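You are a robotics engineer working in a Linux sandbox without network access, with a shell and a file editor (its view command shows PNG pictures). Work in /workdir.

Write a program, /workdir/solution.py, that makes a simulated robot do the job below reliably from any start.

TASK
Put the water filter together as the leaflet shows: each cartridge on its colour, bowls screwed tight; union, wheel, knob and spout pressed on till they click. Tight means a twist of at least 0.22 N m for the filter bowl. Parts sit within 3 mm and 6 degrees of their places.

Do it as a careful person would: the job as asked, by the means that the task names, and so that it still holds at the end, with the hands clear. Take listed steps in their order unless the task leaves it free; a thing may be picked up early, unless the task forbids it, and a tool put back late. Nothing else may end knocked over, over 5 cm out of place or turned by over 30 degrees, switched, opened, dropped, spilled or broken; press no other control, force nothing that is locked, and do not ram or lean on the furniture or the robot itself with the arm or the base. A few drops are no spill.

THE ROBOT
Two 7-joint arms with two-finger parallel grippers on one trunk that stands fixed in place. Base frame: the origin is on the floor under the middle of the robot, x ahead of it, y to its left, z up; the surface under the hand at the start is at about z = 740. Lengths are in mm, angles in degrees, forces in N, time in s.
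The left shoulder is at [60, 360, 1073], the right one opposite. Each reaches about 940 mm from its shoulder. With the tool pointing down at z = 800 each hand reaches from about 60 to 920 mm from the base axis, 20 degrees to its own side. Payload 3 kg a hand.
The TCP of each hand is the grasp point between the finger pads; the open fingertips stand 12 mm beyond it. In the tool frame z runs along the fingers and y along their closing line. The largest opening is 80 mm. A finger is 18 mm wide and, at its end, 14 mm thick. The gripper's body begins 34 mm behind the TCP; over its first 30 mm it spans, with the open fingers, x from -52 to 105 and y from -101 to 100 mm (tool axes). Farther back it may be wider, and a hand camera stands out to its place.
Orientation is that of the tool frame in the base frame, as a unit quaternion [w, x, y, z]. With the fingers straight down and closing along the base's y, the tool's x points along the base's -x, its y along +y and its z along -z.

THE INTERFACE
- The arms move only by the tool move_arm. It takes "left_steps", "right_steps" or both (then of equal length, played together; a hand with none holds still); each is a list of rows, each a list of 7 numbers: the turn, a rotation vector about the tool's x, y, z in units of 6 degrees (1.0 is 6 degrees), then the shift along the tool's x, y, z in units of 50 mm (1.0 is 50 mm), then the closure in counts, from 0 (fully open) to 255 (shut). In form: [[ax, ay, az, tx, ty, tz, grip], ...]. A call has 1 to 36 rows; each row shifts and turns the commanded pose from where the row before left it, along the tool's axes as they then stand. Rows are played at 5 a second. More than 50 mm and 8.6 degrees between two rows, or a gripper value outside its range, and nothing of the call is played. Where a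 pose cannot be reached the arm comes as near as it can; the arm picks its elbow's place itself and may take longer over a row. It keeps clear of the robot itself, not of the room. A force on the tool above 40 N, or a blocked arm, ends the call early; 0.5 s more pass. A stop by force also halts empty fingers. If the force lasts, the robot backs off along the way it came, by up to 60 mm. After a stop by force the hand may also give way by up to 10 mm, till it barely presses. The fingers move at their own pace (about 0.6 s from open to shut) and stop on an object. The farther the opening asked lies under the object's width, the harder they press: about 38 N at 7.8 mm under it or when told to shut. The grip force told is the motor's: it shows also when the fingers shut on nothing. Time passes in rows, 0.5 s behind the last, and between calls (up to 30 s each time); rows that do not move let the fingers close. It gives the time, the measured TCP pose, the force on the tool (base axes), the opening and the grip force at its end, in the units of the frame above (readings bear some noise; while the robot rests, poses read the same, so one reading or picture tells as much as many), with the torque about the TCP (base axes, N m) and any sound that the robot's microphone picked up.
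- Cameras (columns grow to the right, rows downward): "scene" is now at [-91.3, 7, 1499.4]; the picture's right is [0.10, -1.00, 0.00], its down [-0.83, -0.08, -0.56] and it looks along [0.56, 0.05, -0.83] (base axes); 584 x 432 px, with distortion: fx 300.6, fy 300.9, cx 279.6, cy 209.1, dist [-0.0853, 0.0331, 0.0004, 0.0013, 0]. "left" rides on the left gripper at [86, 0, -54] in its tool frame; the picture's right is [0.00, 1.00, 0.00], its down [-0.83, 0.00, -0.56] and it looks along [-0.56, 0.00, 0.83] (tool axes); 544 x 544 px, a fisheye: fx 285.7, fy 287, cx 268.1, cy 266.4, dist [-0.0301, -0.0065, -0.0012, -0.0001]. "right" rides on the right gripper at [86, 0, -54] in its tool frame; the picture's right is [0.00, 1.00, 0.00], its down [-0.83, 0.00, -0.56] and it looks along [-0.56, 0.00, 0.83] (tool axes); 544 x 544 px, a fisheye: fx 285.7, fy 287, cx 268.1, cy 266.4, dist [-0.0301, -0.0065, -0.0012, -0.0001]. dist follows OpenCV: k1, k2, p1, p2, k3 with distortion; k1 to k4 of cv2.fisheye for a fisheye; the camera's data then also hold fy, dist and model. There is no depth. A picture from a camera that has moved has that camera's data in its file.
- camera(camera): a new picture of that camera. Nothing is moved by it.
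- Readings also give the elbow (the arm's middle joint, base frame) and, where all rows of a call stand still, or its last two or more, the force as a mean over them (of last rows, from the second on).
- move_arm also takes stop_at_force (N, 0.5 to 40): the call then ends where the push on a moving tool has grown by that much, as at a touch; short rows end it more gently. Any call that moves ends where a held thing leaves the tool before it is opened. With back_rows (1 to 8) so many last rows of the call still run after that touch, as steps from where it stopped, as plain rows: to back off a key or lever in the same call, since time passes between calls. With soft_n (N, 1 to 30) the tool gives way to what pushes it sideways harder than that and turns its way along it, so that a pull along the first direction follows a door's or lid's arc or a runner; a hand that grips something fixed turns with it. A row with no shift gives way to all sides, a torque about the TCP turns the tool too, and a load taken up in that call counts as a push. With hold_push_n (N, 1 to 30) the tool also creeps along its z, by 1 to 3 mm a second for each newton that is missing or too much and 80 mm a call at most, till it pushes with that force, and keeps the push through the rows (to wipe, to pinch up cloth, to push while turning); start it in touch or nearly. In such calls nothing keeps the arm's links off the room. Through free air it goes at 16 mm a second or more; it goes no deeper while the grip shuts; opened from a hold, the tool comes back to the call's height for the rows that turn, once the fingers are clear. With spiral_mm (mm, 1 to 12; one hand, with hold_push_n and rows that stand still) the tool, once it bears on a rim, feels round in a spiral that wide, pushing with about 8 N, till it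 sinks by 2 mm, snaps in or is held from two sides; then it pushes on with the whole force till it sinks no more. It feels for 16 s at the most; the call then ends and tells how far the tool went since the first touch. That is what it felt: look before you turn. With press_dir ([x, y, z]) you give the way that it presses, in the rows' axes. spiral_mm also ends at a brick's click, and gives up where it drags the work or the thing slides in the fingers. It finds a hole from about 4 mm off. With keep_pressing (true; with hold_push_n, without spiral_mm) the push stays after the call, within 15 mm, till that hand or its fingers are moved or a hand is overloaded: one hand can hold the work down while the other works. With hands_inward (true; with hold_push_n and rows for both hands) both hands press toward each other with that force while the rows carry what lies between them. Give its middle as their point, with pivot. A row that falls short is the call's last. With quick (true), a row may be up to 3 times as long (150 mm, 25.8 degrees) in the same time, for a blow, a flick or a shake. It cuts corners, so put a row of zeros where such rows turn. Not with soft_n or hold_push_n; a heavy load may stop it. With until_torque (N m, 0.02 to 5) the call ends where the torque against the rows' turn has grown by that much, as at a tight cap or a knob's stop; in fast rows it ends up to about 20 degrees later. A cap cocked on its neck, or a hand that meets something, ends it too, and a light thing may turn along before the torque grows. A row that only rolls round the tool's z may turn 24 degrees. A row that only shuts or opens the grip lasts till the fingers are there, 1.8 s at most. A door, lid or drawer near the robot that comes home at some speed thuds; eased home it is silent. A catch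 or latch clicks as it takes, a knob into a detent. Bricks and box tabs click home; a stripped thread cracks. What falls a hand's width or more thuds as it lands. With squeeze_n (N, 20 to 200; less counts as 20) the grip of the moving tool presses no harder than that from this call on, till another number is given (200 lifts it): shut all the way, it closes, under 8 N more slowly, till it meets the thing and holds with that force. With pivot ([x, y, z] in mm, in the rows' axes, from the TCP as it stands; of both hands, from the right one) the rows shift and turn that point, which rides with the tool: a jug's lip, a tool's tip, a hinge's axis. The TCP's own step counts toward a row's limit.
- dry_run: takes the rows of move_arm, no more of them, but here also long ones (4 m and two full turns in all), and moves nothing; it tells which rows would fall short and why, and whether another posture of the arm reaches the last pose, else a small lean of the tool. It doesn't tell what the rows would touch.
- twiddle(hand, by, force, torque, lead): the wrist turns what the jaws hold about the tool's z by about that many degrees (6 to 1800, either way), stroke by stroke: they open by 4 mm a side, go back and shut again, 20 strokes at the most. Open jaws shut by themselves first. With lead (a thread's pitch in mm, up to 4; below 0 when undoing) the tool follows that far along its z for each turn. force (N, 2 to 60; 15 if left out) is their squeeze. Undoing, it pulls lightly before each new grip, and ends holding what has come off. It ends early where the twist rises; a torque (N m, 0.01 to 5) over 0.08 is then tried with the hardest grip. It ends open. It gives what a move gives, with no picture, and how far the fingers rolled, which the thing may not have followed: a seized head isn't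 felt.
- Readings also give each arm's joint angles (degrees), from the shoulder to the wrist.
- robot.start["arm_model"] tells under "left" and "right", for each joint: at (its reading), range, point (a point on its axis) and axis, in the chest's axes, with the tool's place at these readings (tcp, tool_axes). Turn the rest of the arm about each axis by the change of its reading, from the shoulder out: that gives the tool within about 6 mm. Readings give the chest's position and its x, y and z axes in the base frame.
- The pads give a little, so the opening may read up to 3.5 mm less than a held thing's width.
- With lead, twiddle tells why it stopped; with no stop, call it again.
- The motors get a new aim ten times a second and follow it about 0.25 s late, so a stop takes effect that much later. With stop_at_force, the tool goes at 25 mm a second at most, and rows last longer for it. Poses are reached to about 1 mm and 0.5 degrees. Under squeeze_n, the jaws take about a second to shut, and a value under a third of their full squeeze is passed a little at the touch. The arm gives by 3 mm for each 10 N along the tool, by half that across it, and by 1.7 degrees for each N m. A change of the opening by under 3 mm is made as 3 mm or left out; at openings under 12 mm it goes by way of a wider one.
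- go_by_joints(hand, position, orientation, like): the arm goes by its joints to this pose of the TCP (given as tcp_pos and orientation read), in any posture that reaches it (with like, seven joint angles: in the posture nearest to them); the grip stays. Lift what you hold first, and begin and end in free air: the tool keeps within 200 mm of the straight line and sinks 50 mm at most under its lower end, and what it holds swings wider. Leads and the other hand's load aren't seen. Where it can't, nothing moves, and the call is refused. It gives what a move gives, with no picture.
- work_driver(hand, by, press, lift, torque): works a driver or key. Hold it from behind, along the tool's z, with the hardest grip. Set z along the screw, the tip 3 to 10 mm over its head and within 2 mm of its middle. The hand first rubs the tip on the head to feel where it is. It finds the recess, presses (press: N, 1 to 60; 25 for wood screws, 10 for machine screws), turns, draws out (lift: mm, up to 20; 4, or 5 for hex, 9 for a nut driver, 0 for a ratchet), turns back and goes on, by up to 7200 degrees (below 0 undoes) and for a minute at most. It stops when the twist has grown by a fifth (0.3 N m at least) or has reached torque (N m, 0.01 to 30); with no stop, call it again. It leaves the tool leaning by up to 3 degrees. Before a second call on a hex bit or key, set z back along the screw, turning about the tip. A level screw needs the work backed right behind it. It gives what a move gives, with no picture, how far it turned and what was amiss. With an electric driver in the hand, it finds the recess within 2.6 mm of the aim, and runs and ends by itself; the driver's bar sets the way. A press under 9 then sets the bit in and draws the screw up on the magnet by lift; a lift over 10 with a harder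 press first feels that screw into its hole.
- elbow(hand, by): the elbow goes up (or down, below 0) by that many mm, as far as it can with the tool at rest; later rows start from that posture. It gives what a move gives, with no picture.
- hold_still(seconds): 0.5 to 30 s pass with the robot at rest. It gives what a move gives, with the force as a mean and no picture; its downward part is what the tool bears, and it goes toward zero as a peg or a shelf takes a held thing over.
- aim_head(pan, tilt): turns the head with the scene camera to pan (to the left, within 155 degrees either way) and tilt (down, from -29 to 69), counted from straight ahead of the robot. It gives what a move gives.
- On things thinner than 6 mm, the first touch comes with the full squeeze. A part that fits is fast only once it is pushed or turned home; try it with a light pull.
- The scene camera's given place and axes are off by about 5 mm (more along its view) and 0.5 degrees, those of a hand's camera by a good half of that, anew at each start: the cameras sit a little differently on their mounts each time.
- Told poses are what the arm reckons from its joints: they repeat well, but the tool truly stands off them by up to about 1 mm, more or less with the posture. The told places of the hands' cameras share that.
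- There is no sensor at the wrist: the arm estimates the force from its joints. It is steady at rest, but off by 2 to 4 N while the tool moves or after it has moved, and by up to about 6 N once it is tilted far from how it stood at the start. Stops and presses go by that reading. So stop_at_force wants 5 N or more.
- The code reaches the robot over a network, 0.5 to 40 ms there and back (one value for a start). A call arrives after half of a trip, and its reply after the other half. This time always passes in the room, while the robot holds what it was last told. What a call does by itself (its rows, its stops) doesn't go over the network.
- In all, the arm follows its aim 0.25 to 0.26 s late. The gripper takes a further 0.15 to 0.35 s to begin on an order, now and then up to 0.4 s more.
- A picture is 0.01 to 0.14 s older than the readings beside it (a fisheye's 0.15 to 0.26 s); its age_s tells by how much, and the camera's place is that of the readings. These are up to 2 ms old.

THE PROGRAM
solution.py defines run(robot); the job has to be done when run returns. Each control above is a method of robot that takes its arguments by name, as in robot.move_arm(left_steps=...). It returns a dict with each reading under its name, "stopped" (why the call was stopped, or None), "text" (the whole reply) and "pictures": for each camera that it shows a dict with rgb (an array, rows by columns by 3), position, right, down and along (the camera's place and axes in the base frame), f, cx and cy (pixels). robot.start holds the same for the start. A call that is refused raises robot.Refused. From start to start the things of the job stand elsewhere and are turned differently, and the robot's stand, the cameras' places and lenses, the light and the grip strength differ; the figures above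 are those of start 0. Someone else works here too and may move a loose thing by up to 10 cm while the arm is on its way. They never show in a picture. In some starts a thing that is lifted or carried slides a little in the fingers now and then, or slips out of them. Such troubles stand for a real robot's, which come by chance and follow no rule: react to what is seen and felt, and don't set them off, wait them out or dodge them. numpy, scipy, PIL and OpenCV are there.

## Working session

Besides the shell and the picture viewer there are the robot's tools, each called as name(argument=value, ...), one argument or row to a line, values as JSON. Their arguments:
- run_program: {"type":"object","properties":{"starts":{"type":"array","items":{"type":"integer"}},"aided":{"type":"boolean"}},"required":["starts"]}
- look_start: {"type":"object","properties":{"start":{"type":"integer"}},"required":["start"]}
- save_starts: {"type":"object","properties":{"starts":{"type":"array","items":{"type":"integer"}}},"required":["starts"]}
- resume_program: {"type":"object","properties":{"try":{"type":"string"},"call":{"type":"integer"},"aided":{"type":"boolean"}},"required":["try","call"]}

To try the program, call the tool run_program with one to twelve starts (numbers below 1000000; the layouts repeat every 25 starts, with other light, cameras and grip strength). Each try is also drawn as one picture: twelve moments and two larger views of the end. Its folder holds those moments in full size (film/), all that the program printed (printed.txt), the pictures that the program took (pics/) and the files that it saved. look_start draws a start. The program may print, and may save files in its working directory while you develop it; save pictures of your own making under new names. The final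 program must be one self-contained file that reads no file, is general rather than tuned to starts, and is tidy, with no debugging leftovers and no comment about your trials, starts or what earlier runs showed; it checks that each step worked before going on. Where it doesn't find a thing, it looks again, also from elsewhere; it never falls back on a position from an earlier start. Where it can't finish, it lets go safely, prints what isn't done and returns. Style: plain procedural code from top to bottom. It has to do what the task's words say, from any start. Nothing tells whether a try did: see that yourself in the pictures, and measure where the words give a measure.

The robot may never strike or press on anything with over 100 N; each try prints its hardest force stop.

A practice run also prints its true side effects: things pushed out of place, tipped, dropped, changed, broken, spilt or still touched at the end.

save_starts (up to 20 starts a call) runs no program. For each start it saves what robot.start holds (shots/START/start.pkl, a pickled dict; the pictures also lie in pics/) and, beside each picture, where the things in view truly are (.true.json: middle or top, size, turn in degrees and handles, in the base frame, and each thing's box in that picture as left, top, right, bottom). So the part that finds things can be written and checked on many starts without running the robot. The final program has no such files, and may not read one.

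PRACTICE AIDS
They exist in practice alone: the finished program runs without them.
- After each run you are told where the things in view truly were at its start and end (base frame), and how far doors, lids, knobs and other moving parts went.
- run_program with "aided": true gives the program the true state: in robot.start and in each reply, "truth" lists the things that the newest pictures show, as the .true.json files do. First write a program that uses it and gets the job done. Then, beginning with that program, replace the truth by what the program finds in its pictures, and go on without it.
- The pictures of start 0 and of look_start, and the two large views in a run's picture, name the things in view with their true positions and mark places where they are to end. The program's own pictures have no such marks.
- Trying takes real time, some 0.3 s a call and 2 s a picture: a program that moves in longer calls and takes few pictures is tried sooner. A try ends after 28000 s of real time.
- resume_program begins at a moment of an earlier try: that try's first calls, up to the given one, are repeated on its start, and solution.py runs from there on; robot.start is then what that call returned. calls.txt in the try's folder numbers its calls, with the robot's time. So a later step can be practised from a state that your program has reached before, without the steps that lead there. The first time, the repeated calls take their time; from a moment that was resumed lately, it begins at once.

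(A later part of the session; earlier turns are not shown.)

View /workdir/pics/a.png

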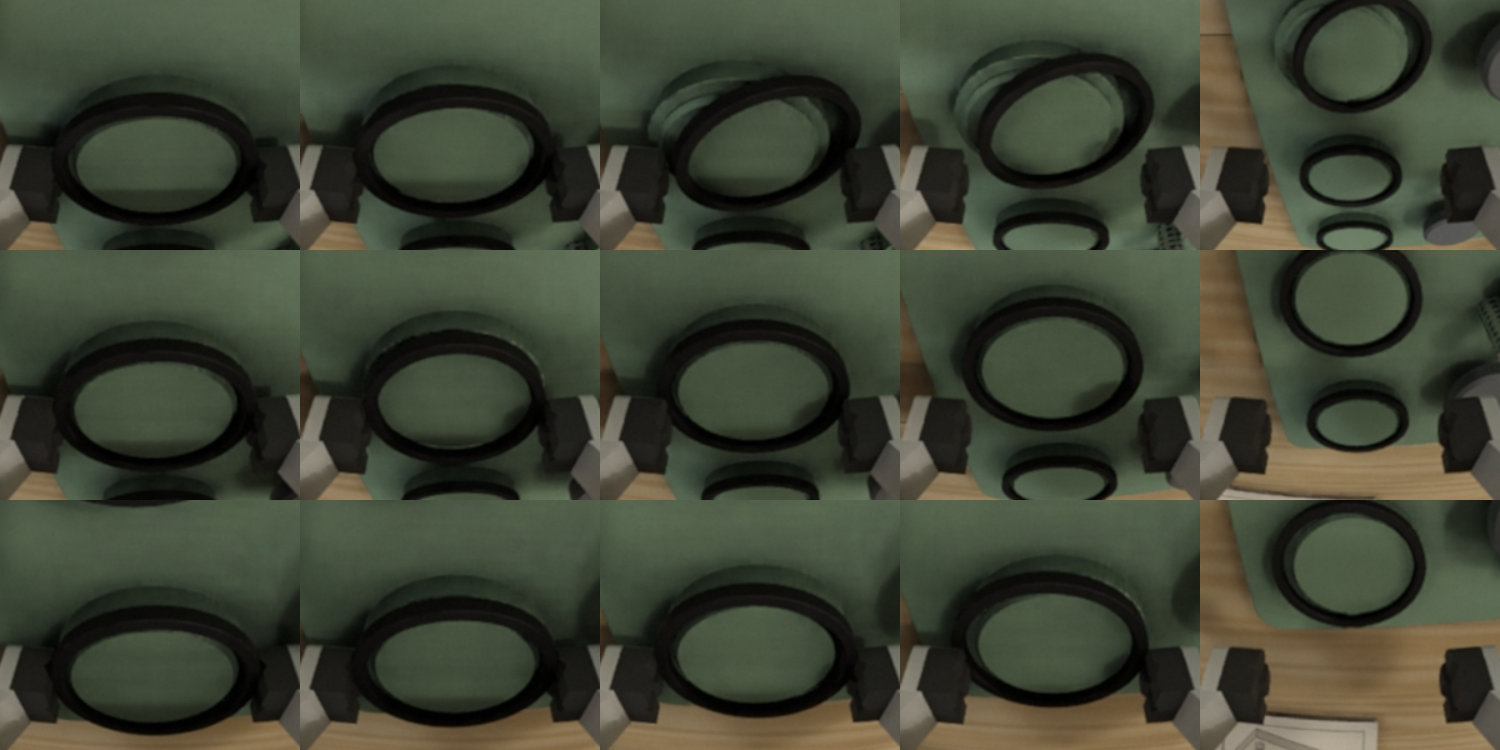

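```bash
cd /workdir; ls; ls src dev runs; wc -l src/* dev/*.py
```

```text
all_true.txt
dev
pics
runs
shots
solution.py
src
start0
tools_list.py
dev:
__pycache__
base0.py
base_fit.pkl
base_fit2.pkl
exp0.py
fitgeo.py
geo.py
he25.pkl
lib.py
sheet.py
short.sh
state.pkl
state2.pkl
t_base.py
t_base2.py
t_base3.py
t_he.py
t_parts.py

runs:
002_start1
004_start0
005_start0
006_start25
007_start1
008_start1
009_start1

src:
10_geometry.py
20_shapes.py
30_kit.py
40_camera.py
   78 src/10_geometry.py
  126 src/20_shapes.py
   77 src/30_kit.py
  130 src/40_camera.py
   31 dev/base0.py
   81 dev/exp0.py
   49 dev/fitgeo.py
   59 dev/geo.py
   40 dev/lib.py
   15 dev/sheet.py
   23 dev/t_base.py
   11 dev/t_base2.py
   15 dev/t_base3.py
   40 dev/t_he.py
   39 dev/t_parts.py
  814 total
```

```bash
cd /workdir; cat src/10_geometry.py src/20_shapes.py src/30_kit.py
```

```text
import itertools

import cv2
import numpy as np
from scipy import ndimage
from scipy.optimize import least_squares
from scipy.spatial.transform import Rotation

# ---------------------------------------------------------------------------
# Geometry. A pose is a 4 x 4 matrix; lengths are in mm, angles in degrees.
# ---------------------------------------------------------------------------

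X, Y, Z = np.eye(3)
DOWN = np.diag([-1.0, 1.0, -1.0])
RANDOM = np.random.default_rng(0)


def unit(v):
    v = np.asarray(v, float)
    return v / (np.linalg.norm(v, axis=-1, keepdims=True) + 1e-12)


def turn(vector):
    return Rotation.from_rotvec(np.asarray(vector, float), degrees=True).as_matrix()


def turn_vector(rotation):
    return Rotation.from_matrix(rotation).as_rotvec(degrees=True)


def angle_between(a, b):
    return np.degrees(np.arccos(np.clip(unit(a) @ unit(b), -1, 1)))


def turn_onto(a, b):
    """The shortest rotation that takes direction a to direction b."""
    axis = np.cross(a, b)
    if np.linalg.norm(axis) < 1e-9:
        axis = np.cross(a, [0.3, 0.5, 0.8])
    return turn(unit(axis) * angle_between(a, b))


def heading(v):
    return np.degrees(np.arctan2(v[1], v[0]))


def wrap(angle):
    return (angle + 180) % 360 - 180


def pose_of(place=(0, 0, 0), rotation=np.eye(3)):
    pose = np.eye(4)
    pose[:3, :3], pose[:3, 3] = rotation, place
    return pose


def inverse(pose):
    return pose_of(-pose[:3, :3].T @ pose[:3, 3], pose[:3, :3].T)


def apply(pose, points):
    return np.asarray(points, float) @ pose[:3, :3].T + pose[:3, 3]


def shifted(pose, by):
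    return pose_of(pose[:3, 3] + by, pose[:3, :3])


def nudged(pose, twist, about):
    """The pose shifted by twist[:3] and turned by twist[3:] about a point."""
    rotation = turn(twist[3:])
    return pose_of(about + twist[:3] + rotation @ (pose[:3, 3] - about), rotation @ pose[:3, :3])


def grid(*axes):
    return np.stack(np.meshgrid(*axes, indexing="ij"), -1)


# ---------------------------------------------------------------------------
# Shapes: turned profiles and boxes, each face with a paint.
# ---------------------------------------------------------------------------

PAINTS = ["white", "red", "green", "blue", "orange", "cream", "black", "grey", "metal", "mat", "wood", "glass"]
PAINT = {name: k for k, name in enumerate(PAINTS)}


def lathe(paint, profile, at=(0, 0, 0), axis=Z):
    """Faces of a profile of (radius, height[, paint from here on]) points, walked with the solid on the left."""
    faces = []
    for a, b in zip(profile, profile[1:]):
        paint = a[2] if len(a) > 2 else paint
        faces.append([*at, *unit(axis), a[0], a[1], b[0], b[1], PAINT[paint]])
    return faces


def pipe(paint, path, radius):
    return [lathe(paint, [(radius, 0), (radius, np.linalg.norm(b - a))], a, b - a) for a, b in zip(path, path[1:])]


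def face_normal(face):
    return unit([face[9] - face[7], face[6] - face[8]])


def ring_of(face, radius, spacing, least):
    """Unit vectors all round a face's axis."""
    count = max(least, int(2 * np.pi * radius / spacing))
    angles = (np.arange(count) + 0.5) * 2 * np.pi / count
    across = turn_onto(Z, face[3:6])
    return np.outer(np.cos(angles), across[:, 0]) + np.outer(np.sin(angles), across[:, 1])


def make_shape(lathes, boxes=(), spacing=2.5):
    """Gathers what seeing and planning need: faces, boxes, rim points, flank points and points on the skin."""
    rims, flanks, skin = [], [], []
    for faces in map(np.array, lathes):
        closed = np.allclose(faces[0, 6:8], faces[-1, 8:10])
        for a, b in zip(faces, np.roll(faces, -1, 0) if closed else faces[1:]):
            na, nb, out = face_normal(a), face_normal(b), ring_of(a, a[8], spacing, 14)
            convex = na[0] * nb[1] - na[1] * nb[0] > 0
            crease = a[10] != b[10] or (convex and na @ nb < 0.6)
            if a[8] > 0 and (crease or convex):
                rims.append(np.column_stack([a[:3] + a[9] * a[3:6] + a[8] * out, np.cross(a[3:6], out),
                                             na[0] * out + na[1] * a[3:6], nb[0] * out + nb[1] * a[3:6],
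                                             np.full(len(out), crease)]))
        for face in faces:
            normal, length = face_normal(face), np.linalg.norm(face[8:10] - face[6:8])
            count = max(1, round(length / spacing))
            for k in range(count):
                radius, height = face[6:8] + (face[8:10] - face[6:8]) * (k + 0.5) / count
                if normal[0] > 0.9 and length > 2:
                    flanks.append([*face[:6], radius, height, *normal])
                out = ring_of(face, radius, 1.6 * spacing, 5)
                skin.append(np.column_stack([face[:3] + height * face[3:6] + radius * out,
                                             normal[0] * out + normal[1] * face[3:6], np.full(len(out), face[10])]))
    for low, high, paint in boxes:
        top = grid(*[np.linspace(a, b, int((b - a) / 7) + 2) for a, b in zip(low[:2], high[:2])], [high[2]])
        skin.append(np.array([[*point, *Z, PAINT[paint]] for point in top.reshape(-1, 3)]))
    skin = np.vstack(skin)
    middle = (skin[:, :3].min(0) + skin[:, :3].max(0)) / 2
    return {"faces": np.array(sum(lathes, [])).reshape(-1, 11), "boxes": list(boxes), "skin": skin,
            "rims": np.vstack(rims + [np.zeros((0, 13))]), "flanks": np.array(flanks).reshape(-1, 10),
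            "middle": middle, "radius": np.linalg.norm(skin[:, :3] - middle, axis=1).max() + 2}


def cast(shape, eye, rays):
    """Distance to, and paint of, the first opaque face along each ray; all in the shape's own frame."""
    faces = shape["faces"][shape["faces"][:, 10] != PAINT["glass"]]
    offset, axis = eye - faces[:, :3], faces[:, 3:6]
    r0, z0, r1, z1 = faces[:, 6:10].T
    height, climb, outward = (offset * axis).sum(1), rays @ axis.T, rays @ offset.T
    flat = np.abs(z1 - z0) < 1e-6
    slope = (r1 - r0) / np.where(flat, 1, z1 - z0)
    radius = r0 + slope * (height - z0)
    a, b, c = 1 - climb ** 2, outward - height * climb, (offset ** 2).sum(1) - height ** 2
    with np.errstate(all="ignore"):
        t = (z0 - height) / climb
        reached = a * t * t + 2 * b * t + c
        best = np.where(flat & (t > 0) & ((reached - r0 ** 2) * (reached - r1 ** 2) <= 0), t, np.inf)
        a, b, c = a - (slope * climb) ** 2, b - radius * slope * climb, c - radius ** 2
        root = np.sqrt(b * b - a * c)
        for t in ((-b - root) / a, (-b + root) / a):
            z = height + t * climb
            best = np.where(~flat & (t > 0) & ((z - z0) * (z - z1) <= 0) & (t < best), t, best)
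        paints = list(faces[:, 10])
        for low, high, paint in shape["boxes"]:
            t0, t1 = (low - eye) / rays, (high - eye) / rays
            near, far = np.minimum(t0, t1).max(1), np.maximum(t0, t1).min(1)
            best = np.column_stack([best, np.where((near < far) & (near > 0), near, np.inf)])
            paints.append(PAINT[paint])
    distance = best.min(1)
    return distance, np.where(np.isfinite(distance), np.array(paints, int)[best.argmin(1)], -1)


def cast_all(things, eye, rays):
    """The same for several (shape, pose) pairs, in the base frame."""
    distance, paint = np.full(len(rays), np.inf), np.full(len(rays), -1)
    for shape, pose in things:
        near = np.flatnonzero(np.linalg.norm(np.cross(rays, apply(pose, shape["middle"]) - eye), axis=1) < shape["radius"])
        if len(near):
            d, p = cast(shape, apply(inverse(pose), eye), rays[near] @ pose[:3, :3])
            first = d < distance[near]
            distance[near[first]], paint[near[first]] = d[first], p[first]
    return distance, paint


def outline(shape, eye):
    """Points and tangents of the edges that a shape shows to an eye, in its own frame."""
    rims, flanks = shape["rims"], shape["flanks"]
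    first, second = (((eye - rims[:, :3]) * rims[:, k:k + 3]).sum(1) > 0 for k in (6, 9))
    rims = rims[(first != second) | (first & (rims[:, 12] > 0))]
    origin, axis, (radius, height, outward, upward) = flanks[:, :3], flanks[:, 3:6], flanks[:, 6:].T
    eye_height = ((eye - origin) * axis).sum(1)
    toward = eye - origin - eye_height[:, None] * axis
    cosine = (radius * outward - upward * (eye_height - height)) / (np.linalg.norm(toward, axis=1) * outward + 1e-9)
    shown = np.abs(cosine) < 0.9
    points, tangents = [rims[:, :3]], [rims[:, 3:6]]
    for side in (-1, 1):
        sine = side * np.sqrt(np.clip(1 - cosine ** 2, 0, 1))
        out = cosine[:, None] * unit(toward) + sine[:, None] * np.cross(axis, unit(toward))
        points.append((origin + height[:, None] * axis + radius[:, None] * out)[shown])
        tangents.append((outward[:, None] * axis - upward[:, None] * out)[shown])
    return np.vstack(points), np.vstack(tangents)


# ---------------------------------------------------------------------------
# The kit. Each part stands along its z, with its origin under its middle.
# ---------------------------------------------------------------------------

TABLE = 740.0
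TRAY_TOP = TABLE + 8
PLATE = 35.0
NECKS = [(-92, 32), (0, 32), (92, 32)]
INLET, WHEEL_PIN, KNOB_PIN, SOCKET = (-124, -40), (-46, -40), (46, -40), (124, -40)
CARTRIDGES = ["cream", "black", "orange"]


def box(low, high, paint):
    return np.array(low, float), np.array(high, float), paint


def base_shape():
    flush, lathes = PLATE + 0.1, []
    for (x, y), paint in zip(NECKS, CARTRIDGES):
        lathes.append(lathe("white", [(24.3, PLATE), (24.3, 53.4), (20.4, 53.4), (20.4, flush, paint), (5.8, flush),
                                      (5.8, 58), (0, 58)], (x, y, 0)))
        lathes.append(lathe("white", [(7, flush), (5.7, flush, paint), (0, flush)], (x - 8, y - 40, 0)))
    lathes.append(lathe("white", [(18, PLATE), (16.85, PLATE, "red"), (16.85, 46), (12.85, 46, "white"), (12.85, 56.8),
                                  (7.35, 56.8), (7.35, PLATE)], (*INLET, 0)))
    for pin, paint in ((WHEEL_PIN, "green"), (KNOB_PIN, "blue")):
        lathes.append(lathe("white", [(12, PLATE), (10.85, PLATE, paint), (10.85, 40.6), (3.8, 40.6, "grey"),
                                      (3.8, 51.5), (0, 51.5)], (*pin, 0)))
    lathes.append(lathe("metal", [(11.6, PLATE), (11.6, 60), (6.95, 60), (6.95, PLATE)], (*SOCKET, 0)))
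    return make_shape(lathes, [box((-150, -70, 0), (150, 70, PLATE - 0.1), "white")])


def cap(paint, radius, height, chamfer):
    return lathe(paint, [(0, 0), (radius, 0), (radius, height - chamfer), (radius - chamfer, height), (0, height)])


def cartridge_shape(paint):
    return make_shape([lathe(paint, [(7.5, 0), (18.5, 0), (18.5, 1.4, "white"), (18.5, 7.4, paint), (18.5, 77.6, "white"),
                                     (18.5, 83.6, paint), (18.5, 85), (7.5, 85), (7.5, 0)])])


def spout_shape():
    rise = [(0, -26 + 26 * np.cos(a), 98 + 26 * np.sin(a)) for a in np.radians(np.arange(0, 91, 15))]
    fall = [(0, -51 + 15 * np.cos(a), 109 + 15 * np.sin(a)) for a in np.radians(np.arange(90, 181, 22.5))]
    foot = lathe("metal", [(0, 0), (5.5, 0), (5.5, 20), (8.5, 20), (8.5, 24), (5.5, 24)])
    return make_shape([foot] + pipe("metal", np.array([(0, 0, 24), *rise, *fall, (0, -66, 86)]), 5.4))


SHAPES = {
    "base": base_shape(),
    "seal": make_shape([lathe("black", [(26.5 + 2.6 * np.sin(a), 2.5 - 2.6 * np.cos(a))
                                        for a in np.radians(np.arange(0, 361, 45))])]),
    **{paint: cartridge_shape(paint) for paint in CARTRIDGES},
    "disc": make_shape([lathe("grey", [(0, 0), (6, 0), (6, 12.5), (21, 12.5), (21, 20.5), (19.5, 22), (0, 22)])]),
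    "bowl": make_shape([lathe("blue", [(25.6, 0), (28.4, 0), (28.4, 18), (25.6, 18), (25.6, 0)]),
                        lathe("glass", [(28.5, 18), (28.5, 93)]),
                        lathe("blue", [(0, 93), (28.4, 93), (28.4, 98.5), (17.2, 98.5), (17.2, 114.4), (0, 114.4)])]),
    "strainer": make_shape([lathe("metal", [(0, 0), (6.9, 0), (6.9, 33), (0, 33)])]),
    "union": make_shape([cap("red", 16.9, 31.5, 2.8),
                         lathe("red", [(5.4, 16), (5.4, 26), (4.4, 34), (0, 34)], (0, 0, 23), -X)]),
    "wheel": make_shape([cap("green", 15.9, 17, 1.5)]),
    "knob": make_shape([cap("blue", 12.6, 22, 1.5)]),
    "spout": spout_shape(),
}


def hand_boxes(width):
    """The gripper in its tool frame: fingers first, then body, connector, camera and wrist."""
    half = width / 2
    fingers = [box((-9, half, -6), (9, half + 14, 12), "black"), box((-10.5, half + 5, -14), (10.5, half + 20, -6), "white"),
               box((-10.5, half + 10, -35), (10.5, half + 27, -14), "white")]
    fingers += [box((low[0], -high[1], low[2]), (high[0], -low[1], high[2]), paint) for low, high, paint in fingers]
    return fingers + [box((-20, -102, -60), (20, 102, -34), "white"), box((-27, -102, -115), (27, 102, -60), "white"),
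                      box((-54, -18, -80), (-20, 18, -43), "black"), box((70, -18, -84), (109, 18, -47), "black"),
                      box((27, -8, -100), (80, 8, -68), "black"), box((-46, -46, -270), (46, 46, -100), "white"),
                      box((-85, -85, -162), (0, 0, -116), "white")]
```

```bash
cd /workdir; cat src/40_camera.py dev/lib.py dev/exp0.py; cat solution.py
```

```text
# ---------------------------------------------------------------------------
# Pictures, and fitting a shape to the edges in them.
# ---------------------------------------------------------------------------

def project(view, points):
    x, y, z = np.moveaxis(apply(inverse(view["pose"]), points), -1, 0)
    k = view["dist"]
    if view["model"] == "fisheye":
        radius = np.hypot(x, y) + 1e-9
        angle = np.minimum(np.arctan2(radius, z), 1.5)
        s = angle * angle
        scale = angle * (1 + s * (k[0] + s * (k[1] + s * (k[2] + s * k[3])))) / radius
        x, y = x * scale, y * scale
    else:
        x, y = x / np.maximum(z, 1), y / np.maximum(z, 1)
        s = x * x + y * y
        scale = 1 + s * (k[0] + s * (k[1] + s * k[4]))
        x, y = x * scale + 2 * k[2] * x * y + k[3] * (s + 2 * x * x), y * scale + k[2] * (s + 2 * y * y) + 2 * k[3] * x * y
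    return np.stack([x * view["f"] + view["cx"], y * view["fy"] + view["cy"]], -1)


def lookup(image, pixels):
    """The image's values at (column, row) places, interpolated; zero outside it."""
    flat = np.asarray(pixels, np.float32).reshape(-1, 2)
    padded = np.zeros((len(flat) // 1024 + 1, 1024, 2), np.float32)
    padded.reshape(-1, 2)[:len(flat)] = flat
    values = cv2.remap(image, padded, None, cv2.INTER_LINEAR)
    return values.reshape(-1, *image.shape[2:])[:len(flat)].reshape(*np.shape(pixels)[:-1], *image.shape[2:])


def add_edges(view):
    """Adds the colour gradient, and the edge direction as a doubled angle whose length saturates at 1."""
    image = cv2.GaussianBlur(view["rgb"].astype(np.float32), (0, 0), 1.0)
    gx, gy = (cv2.Scharr(image, -1, dx, 1 - dx) / 32 for dx in (1, 0))
    xx, xy, yy = (gx * gx).sum(2), (gx * gy).sum(2), (gy * gy).sum(2)
    view["faint"] = 2.0 + 0.025 * image.mean(2)
    view["gx"], view["gy"] = gx, gy
    view["edges"] = np.dstack([xx - yy, 2 * xy]) / (xx + yy + 2 * view["faint"] ** 2)[..., None]


def seen_edges(shape, pose, view, others):
    """Those edge points of a shape that nothing hides in a view: place, pixel and the pixel's normal."""
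    eye = view["pose"][:3, 3]
    points, tangents = outline(shape, apply(inverse(pose), eye))
    points, tangents = apply(pose, points), tangents @ pose[:3, :3].T
    pixels = project(view, points)
    along = project(view, points + 0.1 * tangents) - pixels
    normals = unit(along)[:, ::-1] * [1, -1]
    reach = np.linalg.norm(points - eye, axis=1)
    shown = (lookup(view["clear"], pixels) > 0.99) & (np.linalg.norm(along, axis=1) * reach > 0.03 * view["f"])
    sideways = unit(np.cross(tangents, points - eye)) * 0.15
    free = [cast_all([(shape, pose), *others], eye, unit(points + side * sideways - eye))[0] > reach - 1.5 for side in (-1, 1)]
    shown &= free[0] | free[1]
    return points[shown], pixels[shown], normals[shown]


def pixel_motion(view, points, about, freedom):
    """How far the points' pixels move for one unit of each freedom (rows of shift and turn)."""
    moves = freedom[:, None, :3] + np.cross(np.radians(freedom[:, None, 3:]), points - about)
    return (project(view, points + 0.01 * moves) - project(view, points)) * 100


def nearest_edges(view, pixels, normals, reach):
    """How far along each normal the picture's edge lies, and how clear it is (0 to 1)."""
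    steps = np.arange(-reach - 1, reach + 1.01, 0.5)
    line = pixels[:, None] + steps[:, None] * normals[:, None]
    along = normals[:, None, ::-1] * [1, -1]
    slope = sum(lookup(view["gx"], line + k * along) * normals[:, None, :1]
                + lookup(view["gy"], line + k * along) * normals[:, None, 1:] for k in (-1.2, 0, 1.2)) / 3
    strength = np.linalg.norm(slope, axis=2)
    left, middle, right = strength[:, :-2], strength[:, 1:-1], strength[:, 2:]
    clearness = middle ** 2 / (middle ** 2 + 2 * lookup(view["faint"], pixels)[:, None] ** 2)
    rating = np.where((middle >= left) & (middle > right), clearness * np.exp(-0.5 * (steps[1:-1] / reach * 1.5) ** 2), 0)
    pick = np.arange(len(pixels)), rating.argmax(1)
    between = 0.25 * (left - right)[pick] / np.minimum((left - 2 * middle + right)[pick], -1e-6)
    found = rating[pick] > 0
    return np.where(found, steps[1:-1][pick[1]] + between, 0), np.where(found, clearness[pick], 0)


def search_pose(shape, pose, views, freedom, others):
    """Tries many poses within about two units of each freedom and keeps the one that lies best on edges."""
    about, groups = apply(pose, shape["middle"]), []
    for view in views:
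        points, pixels, normals = seen_edges(shape, pose, view, others)
        keep = RANDOM.permutation(len(points))[:max(60, 300 // len(views))]
        doubled = np.column_stack([normals[:, 0] ** 2 - normals[:, 1] ** 2, 2 * normals[:, 0] * normals[:, 1]])
        groups.append((view["edges"], pixels[keep], doubled[keep], pixel_motion(view, points[keep], about, freedom)))
    total = sum(len(group[1]) for group in groups) + 1e-9
    best = np.zeros((1, len(freedom)))
    for spread, count in ((1.0, 1000), (0.4, 500), (0.2, 400), (0.08, 300)):
        tries = np.vstack([best, best[RANDOM.integers(len(best), size=count)] + RANDOM.normal(0, spread, (count, len(freedom)))])
        score = sum((lookup(edges, pixels + np.tensordot(tries, motion, 1)) * doubled).sum((1, 2))
                    for edges, pixels, doubled, motion in groups) / total - 0.004 * (tries ** 2).sum(1)
        best = tries[np.argsort(-score)[:int(16 * spread) + 3]]
    return nudged(pose, best[0] @ freedom, about)


def refine_pose(shape, pose, views, freedom, others=()):
    """Draws the shape's edges onto the nearest ones in the pictures; gives the pose and the share that matched."""
    gone, matched = np.zeros(len(freedom)), 0.0
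    for reach in (2.5, 2.0, 1.5, 1.5):
        about, rows = apply(pose, shape["middle"]), []
        for view in views:
            points, pixels, normals = seen_edges(shape, pose, view, others)
            if len(points):
                motion = (pixel_motion(view, points, about, freedom) * normals).sum(2).T
                rows.append(np.column_stack([motion, *nearest_edges(view, pixels, normals, reach)]))
        if sum(map(len, rows)) < 12:
            return pose, 0.0
        rows = np.vstack(rows)
        motion, gap, clearness, step = rows[:, :-2], rows[:, -2], rows[:, -1], np.zeros(len(freedom))
        for _ in range(5):
            weight = clearness / (1 + ((gap - motion @ step) / (0.4 * reach)) ** 2) ** 2
            step = np.linalg.solve((motion.T * weight) @ motion + 2 * np.eye(len(step)), (motion.T * weight) @ gap - 2 * gone)
        gone += step
        pose = nudged(pose, step @ freedom, about)
        matched = np.mean(clearness * (np.abs(gap - motion @ step) < 1.0))
    return pose, matched


def fit_pose(shape, pose, views, freedom, others=()):
    return refine_pose(shape, search_pose(shape, pose, views, freedom, others), views, freedom, others)


def freedoms(shift=(0, 0, 0), tilt=(0, 0, 0), axes=np.eye(3)):
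    """Rows of shift and turn along the given axes, each as large as the doubt in that direction."""
    rows = [[*(size * axis), 0, 0, 0] for size, axis in zip(shift, axes.T) if size]
    return np.array(rows + [[0, 0, 0, *(size * axis)] for size, axis in zip(tilt, axes.T) if size])


# development access to the program's parts
import glob, json, sys, pickle
from PIL import Image
for _f in sorted(glob.glob('/workdir/src/[0-9]*.py')):
    exec(compile(open(_f).read(), _f, 'exec'), globals())
CAM_NOM = pose_of([86,0,-54], np.array([[0,1,0],[-.8265,0,-.563],[-.563,0,.8265]]).T)
def loadview(path, fix=np.eye(4)):
    p = json.load(open(path.replace('.png','.json')))
    v = dict(p); v['rgb'] = np.array(Image.open(path).convert('RGB')); v['name']=path.split('/')[-1]
    R = Rotation.from_matrix(np.array([p['right'],p['down'],p['along']]).T).as_matrix()
    v['told'] = pose_of(p['position'], R); v['pose'] = v['told'] @ fix
    h,w = v['rgb'].shape[:2]; yy,xx = np.mgrid[:h,:w]
    if p['model']=='fisheye':
        c = (np.hypot(xx-p['cx'],yy-p['cy'])<285)&(yy<440)&~((yy>335)&(np.abs(np.abs(xx-p['cx'])-150)<70))
    else: c = np.ones((h,w),bool)
    c[:3]=0;c[:,:3]=0;c[:,-3:]=0
    v['clear'] = c.astype(np.float32); add_edges(v)
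    return v
def overlay(view, things, box=None, sc=4, size=None):
    pts=[seen_edges(s,p,view,[t for t in things if t[1] is not p])[1] for s,p in things]
    pts=np.vstack(pts)
    if box is None:
        if not len(pts): return np.zeros((size or 10,size or 10,3),np.uint8)
        lo,hi=pts.min(0)-10,pts.max(0)+10
        if size: m=(lo+hi)/2; r=(hi-lo).max()/2; lo,hi=m-r,m+r
        box=(*lo,*hi)
    if size: sc=size/(box[2]-box[0])
    W,H=(size,size) if size else (int((box[2]-box[0])*sc),int((box[3]-box[1])*sc))
    M=np.array([[sc,0,-box[0]*sc],[0,sc,-box[1]*sc]])
    im=cv2.warpAffine(view['rgb'],M,(W,H),flags=cv2.INTER_CUBIC)
    for p in pts: cv2.circle(im,tuple(int(x) for x in np.round((p-box[:2])*sc*16)),14,(0,255,255),-1,cv2.LINE_AA,4)
    cv2.putText(im,view.get('name',''),(2,10),0,.35,(255,255,0),1)
    return im
def mosaic(ims, cols, out='/workdir/pics/a.png'):
    w=max(i.shape[1] for i in ims);h=max(i.shape[0] for i in ims)
    W=np.zeros((h*((len(ims)+cols-1)//cols),w*min(cols,len(ims)),3),np.uint8)
    for k,i in enumerate(ims): W[(k//cols)*h:(k//cols)*h+i.shape[0],(k%cols)*w:(k%cols)*w+i.shape[1]]=i
    Image.fromarray(W).save(out)
def pstr(p): return f"{p[:3,3].round(2)} z={p[:3,2].round(3)} yaw={heading(p[:3,0]):.2f}"
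np.set_printoptions(suppress=True, linewidth=170)
# experiment helpers
import sys; sys.path.insert(0,'/workdir/dev')
from lib import *
S={'grip':{'left':0,'right':0},'fix':{'left':np.eye(4),'right':np.eye(4)}}
LOG=open('log.txt','a')
def log(*a): print(*a,file=LOG,flush=True)
def call(name,**kw):
    r=getattr(S['robot'],name)(**kw); S['r']=r; return r
def tool(h):
    q=S['r'][h+'_orientation']; return pose_of(S['r'][h+'_tcp_pos'],Rotation.from_quat([*q[1:],q[0]]).as_matrix())
def rows_to(a,b,grip,mm=40,deg=8):
    rv=turn_vector(a[:3,:3].T@b[:3,:3]); d=b[:3,3]-a[:3,3]
    n=max(1,int(np.ceil(max(np.linalg.norm(d)/mm,np.linalg.norm(rv)/deg)))); rows=[]
    for i in range(n):
        R=a[:3,:3]@turn(rv*i/n); rows.append([float(x) for x in (*(rv/n/6),*(R.T@d/n/50),grip)])
    return rows
def extra(r): return {k:v for k,v in r.items() if not k.startswith(('left_','right_','chest','head','left j','right j')) and k not in('text','pictures','truth','time_s','stopped')}
def go(h,*goals,mm=40,deg=8,rest=0,tag='',**kw):
    a=tool(h); rows=[]
    for b in goals: rows+=rows_to(a,b,S['grip'][h],mm,deg); a=b
    rows+=[[0]*6+[S['grip'][h]]]*rest
    for i in range(0,len(rows),36):
        r=call('move_arm',**{h+'_steps':rows[i:i+36]},**kw)
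        if r['stopped']: break
    p=tool(h)
    if tag or r['stopped']: log(tag,h,'at',p[:3,3].round(1),'err',(p[:3,3]-b[:3,3]).round(1),'F',r[h+'_wrist_force'],'T',r[h+'_wrist_torque'],'w',r[h+'_width'],r[h+'_grasp_force'],'t',r['time_s'],r['stopped'],extra(r))
    return r
def grip(h,w,**kw):
    S['grip'][h]=float(np.clip(255*(1-w/80),0,255)); return go(h,tool(h),rest=2,tag=f'grip{w}',**kw)
def hand_shape(w): return {'faces':np.zeros((0,11)),'boxes':hand_boxes(w+0)[:7],'middle':np.zeros(3),'radius':1e4}
def look(h):
    r=S['robot'].camera(camera=h); p=r['pictures'][h]; v=dict(p)
    v['told']=pose_of(p['position'],Rotation.from_matrix(np.array([p['right'],p['down'],p['along']]).T).as_matrix()); v['pose']=v['told']@S['fix'][h]
    yy,xx=np.mgrid[:544,:544]; c=(np.hypot(xx-p['cx'],yy-p['cy'])<285); c[:3]=0;c[:,:3]=0;c[:,-3:]=0; v['clear']=c.astype(np.float32)
    v['tool']=tool(h); v['hand']=(hand_shape(S['r'][h+'_width']),v['tool']); add_edges(v); v['name']=h; return v
def tp(p,yaw=0,tilt=0): return pose_of(p,turn(Z*yaw)@turn(Y*tilt)@DOWN)
def campose(c,yaw=0,tilt=0):
    R=tp(c,yaw,tilt)[:3,:3]; return pose_of(np.array(c)-R@[86,0,-54],R)
def truth(name):
    return [t for t in S['robot'].start['truth'] if t['name']==name]
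def calibrate(h,B,yaws):
    import t_he
    V=[];P=[]
    for yaw in yaws:
        go(h,campose(B[:3,3]+turn(Z*yaw)@[-70,0,240],yaw,10),rest=4); v=look(h)
        p,m=fit_pose(SHAPES['base'],B,[v],freedoms((3,3,3),(.5,.5,.7)),[v['hand']]); V.append(v);P.append(p)
    import io,contextlib
    with contextlib.redirect_stdout(LOG): S['fix'][h]=t_he.solve(V,P)
    for v in V: v['pose']=v['told']@S['fix'][h]
    return fit_pose(SHAPES['base'],B,V,freedoms((2,2,0),(0,0,1)))[0]
def save(n='state'): pickle.dump({k:v for k,v in S.items() if k not in('robot','r')},open(f'/workdir/dev/{n}.pkl','wb'))
def begin(robot,n=None):
    if n: S.update(pickle.load(open(f'/workdir/dev/{n}.pkl','rb')))
    S['robot']=robot; S['r']=robot.start
def snap(v,things,name): Image.fromarray(overlay(v,things,size=400)).save(name+'.png')
def measure(h,kind,guess,yaw=0,free=None,dist=140):
    c=apply(guess,SHAPES[kind]['middle']); top=apply(guess,SHAPES[kind]['skin'][:,:3])[:,2].max()
    cp=campose([*(c[:2]-turn(Z*yaw)[:2,0]*25),top+dist],yaw)
    t=tool(h); zz=max(t[2,3],cp[2,3],910)
    go(h,pose_of([*t[:2,3],zz],t[:3,:3]),pose_of([*cp[:2,3],zz],cp[:3,:3]),cp,rest=4); v=look(h)
    p,m=fit_pose(SHAPES[kind],guess,[v],freedoms((2,2,0)) if free is None else free,[v['hand']]); log('measure',kind,pstr(p),round(m,2))
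    return p
def inhand(h,kind,rel,tag):
    v=look(h); p,m=fit_pose(SHAPES[kind],v['tool']@rel,[v],freedoms((1,.4,1),(.5,1.5,0),v['tool'][:3,:3]),[v['hand']])
    d=inverse(rel)@inverse(v['tool'])@p; log('inhand',kind,'d(tool)',(rel[:3,:3]@d[:3,3]).round(2),(rel[:3,:3]@turn_vector(d[:3,:3])).round(2),round(m,2))
    snap(v,[(SHAPES[kind],p)],tag); return v,inverse(v['tool'])@p
def place_over(h,kind,rel,seat_in_base,lift,tag,yaw=0,tilt=0):
    # hover, measure base and part in one picture, return the tool's goal
    B=S['B']; seat=B@seat_in_base
    R=turn(Z*yaw)@turn_onto((turn(Z*0)@DOWN@rel[:3,:3])[:,2],Z)@DOWN; g=pose_of(seat[:3,3]-R@rel[:3,3],R)
    t=tool(h); zz=max(t[2,3],g[2,3]+lift,S.get('safe',860)+abs(rel[2,3]))
    go(h,pose_of([*t[:2,3],zz],t[:3,:3]),pose_of([*g[:2,3],zz],R),shifted(g,Z*lift),rest=4,mm=30)
    v,rel2=inhand(h,kind,rel,tag)
    B2,m=fit_pose(SHAPES['base'],B,[v],freedoms((1,1,.3),(0,0,.3)),[v['hand'],(SHAPES[kind],v['tool']@rel2)]+S.get('on',[])); log('base',pstr(B2),round(m,2))
    S['B']=B2=pose_of([*B2[:2,3],740],B2[:3,:3]); seat=B2@seat_in_base
    return pose_of(seat[:3,3]-R@rel2[:3,3],R),rel2
def pick(h,kind,guess,dz,w0,w1,yaw=0,tilt=0,**kw):
    p=measure(h,kind,guess,yaw); grip(h,w0)
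    g=tp(p[:3,3]+[0,0,dz],yaw,tilt); go(h,shifted(g,Z*45),shifted(g,Z*8)); go(h,g,mm=5,tag='down')
    grip(h,w1,**kw); rel=inverse(tool(h))@p
    go(h,shifted(g,Z*20),mm=6,tag='lift'); return rel
import sys; sys.path.insert(0,'/workdir/dev')
from exp0 import *
def run(robot):
    begin(robot,'state'); S['grip']={'left':0,'right':0}
    h='left'; B=S['B']; ims=[]
    def shot():
        go(h,tool(h),rest=1); v=look(h); ims.append(cv2.resize(v['rgb'][230:430,150:390],None,fx=1.25,fy=1.25))
    for i,(y,z,w) in enumerate((([417,287],10,54),([502,289],12,52),([587,291],7,54.5))):
        p=measure(h,'seal',pose_of([*y,755.6]))
        grip(h,66)
        g=tp(p[:3,3]+[-.8,0,z]); go(h,shifted(g,Z*40),shifted(g,Z*8)); go(h,g,mm=5,tag='down')
        r=grip(h,w); shot()
        for k,(d,mm) in enumerate(((2,1),(2,1),(3,1),(10,2),(40,30))):
            r=go(h,shifted(tool(h),Z*d),mm=mm,tag='lift'); 
            if k!=0: shot()
    mosaic(ims,5)
```

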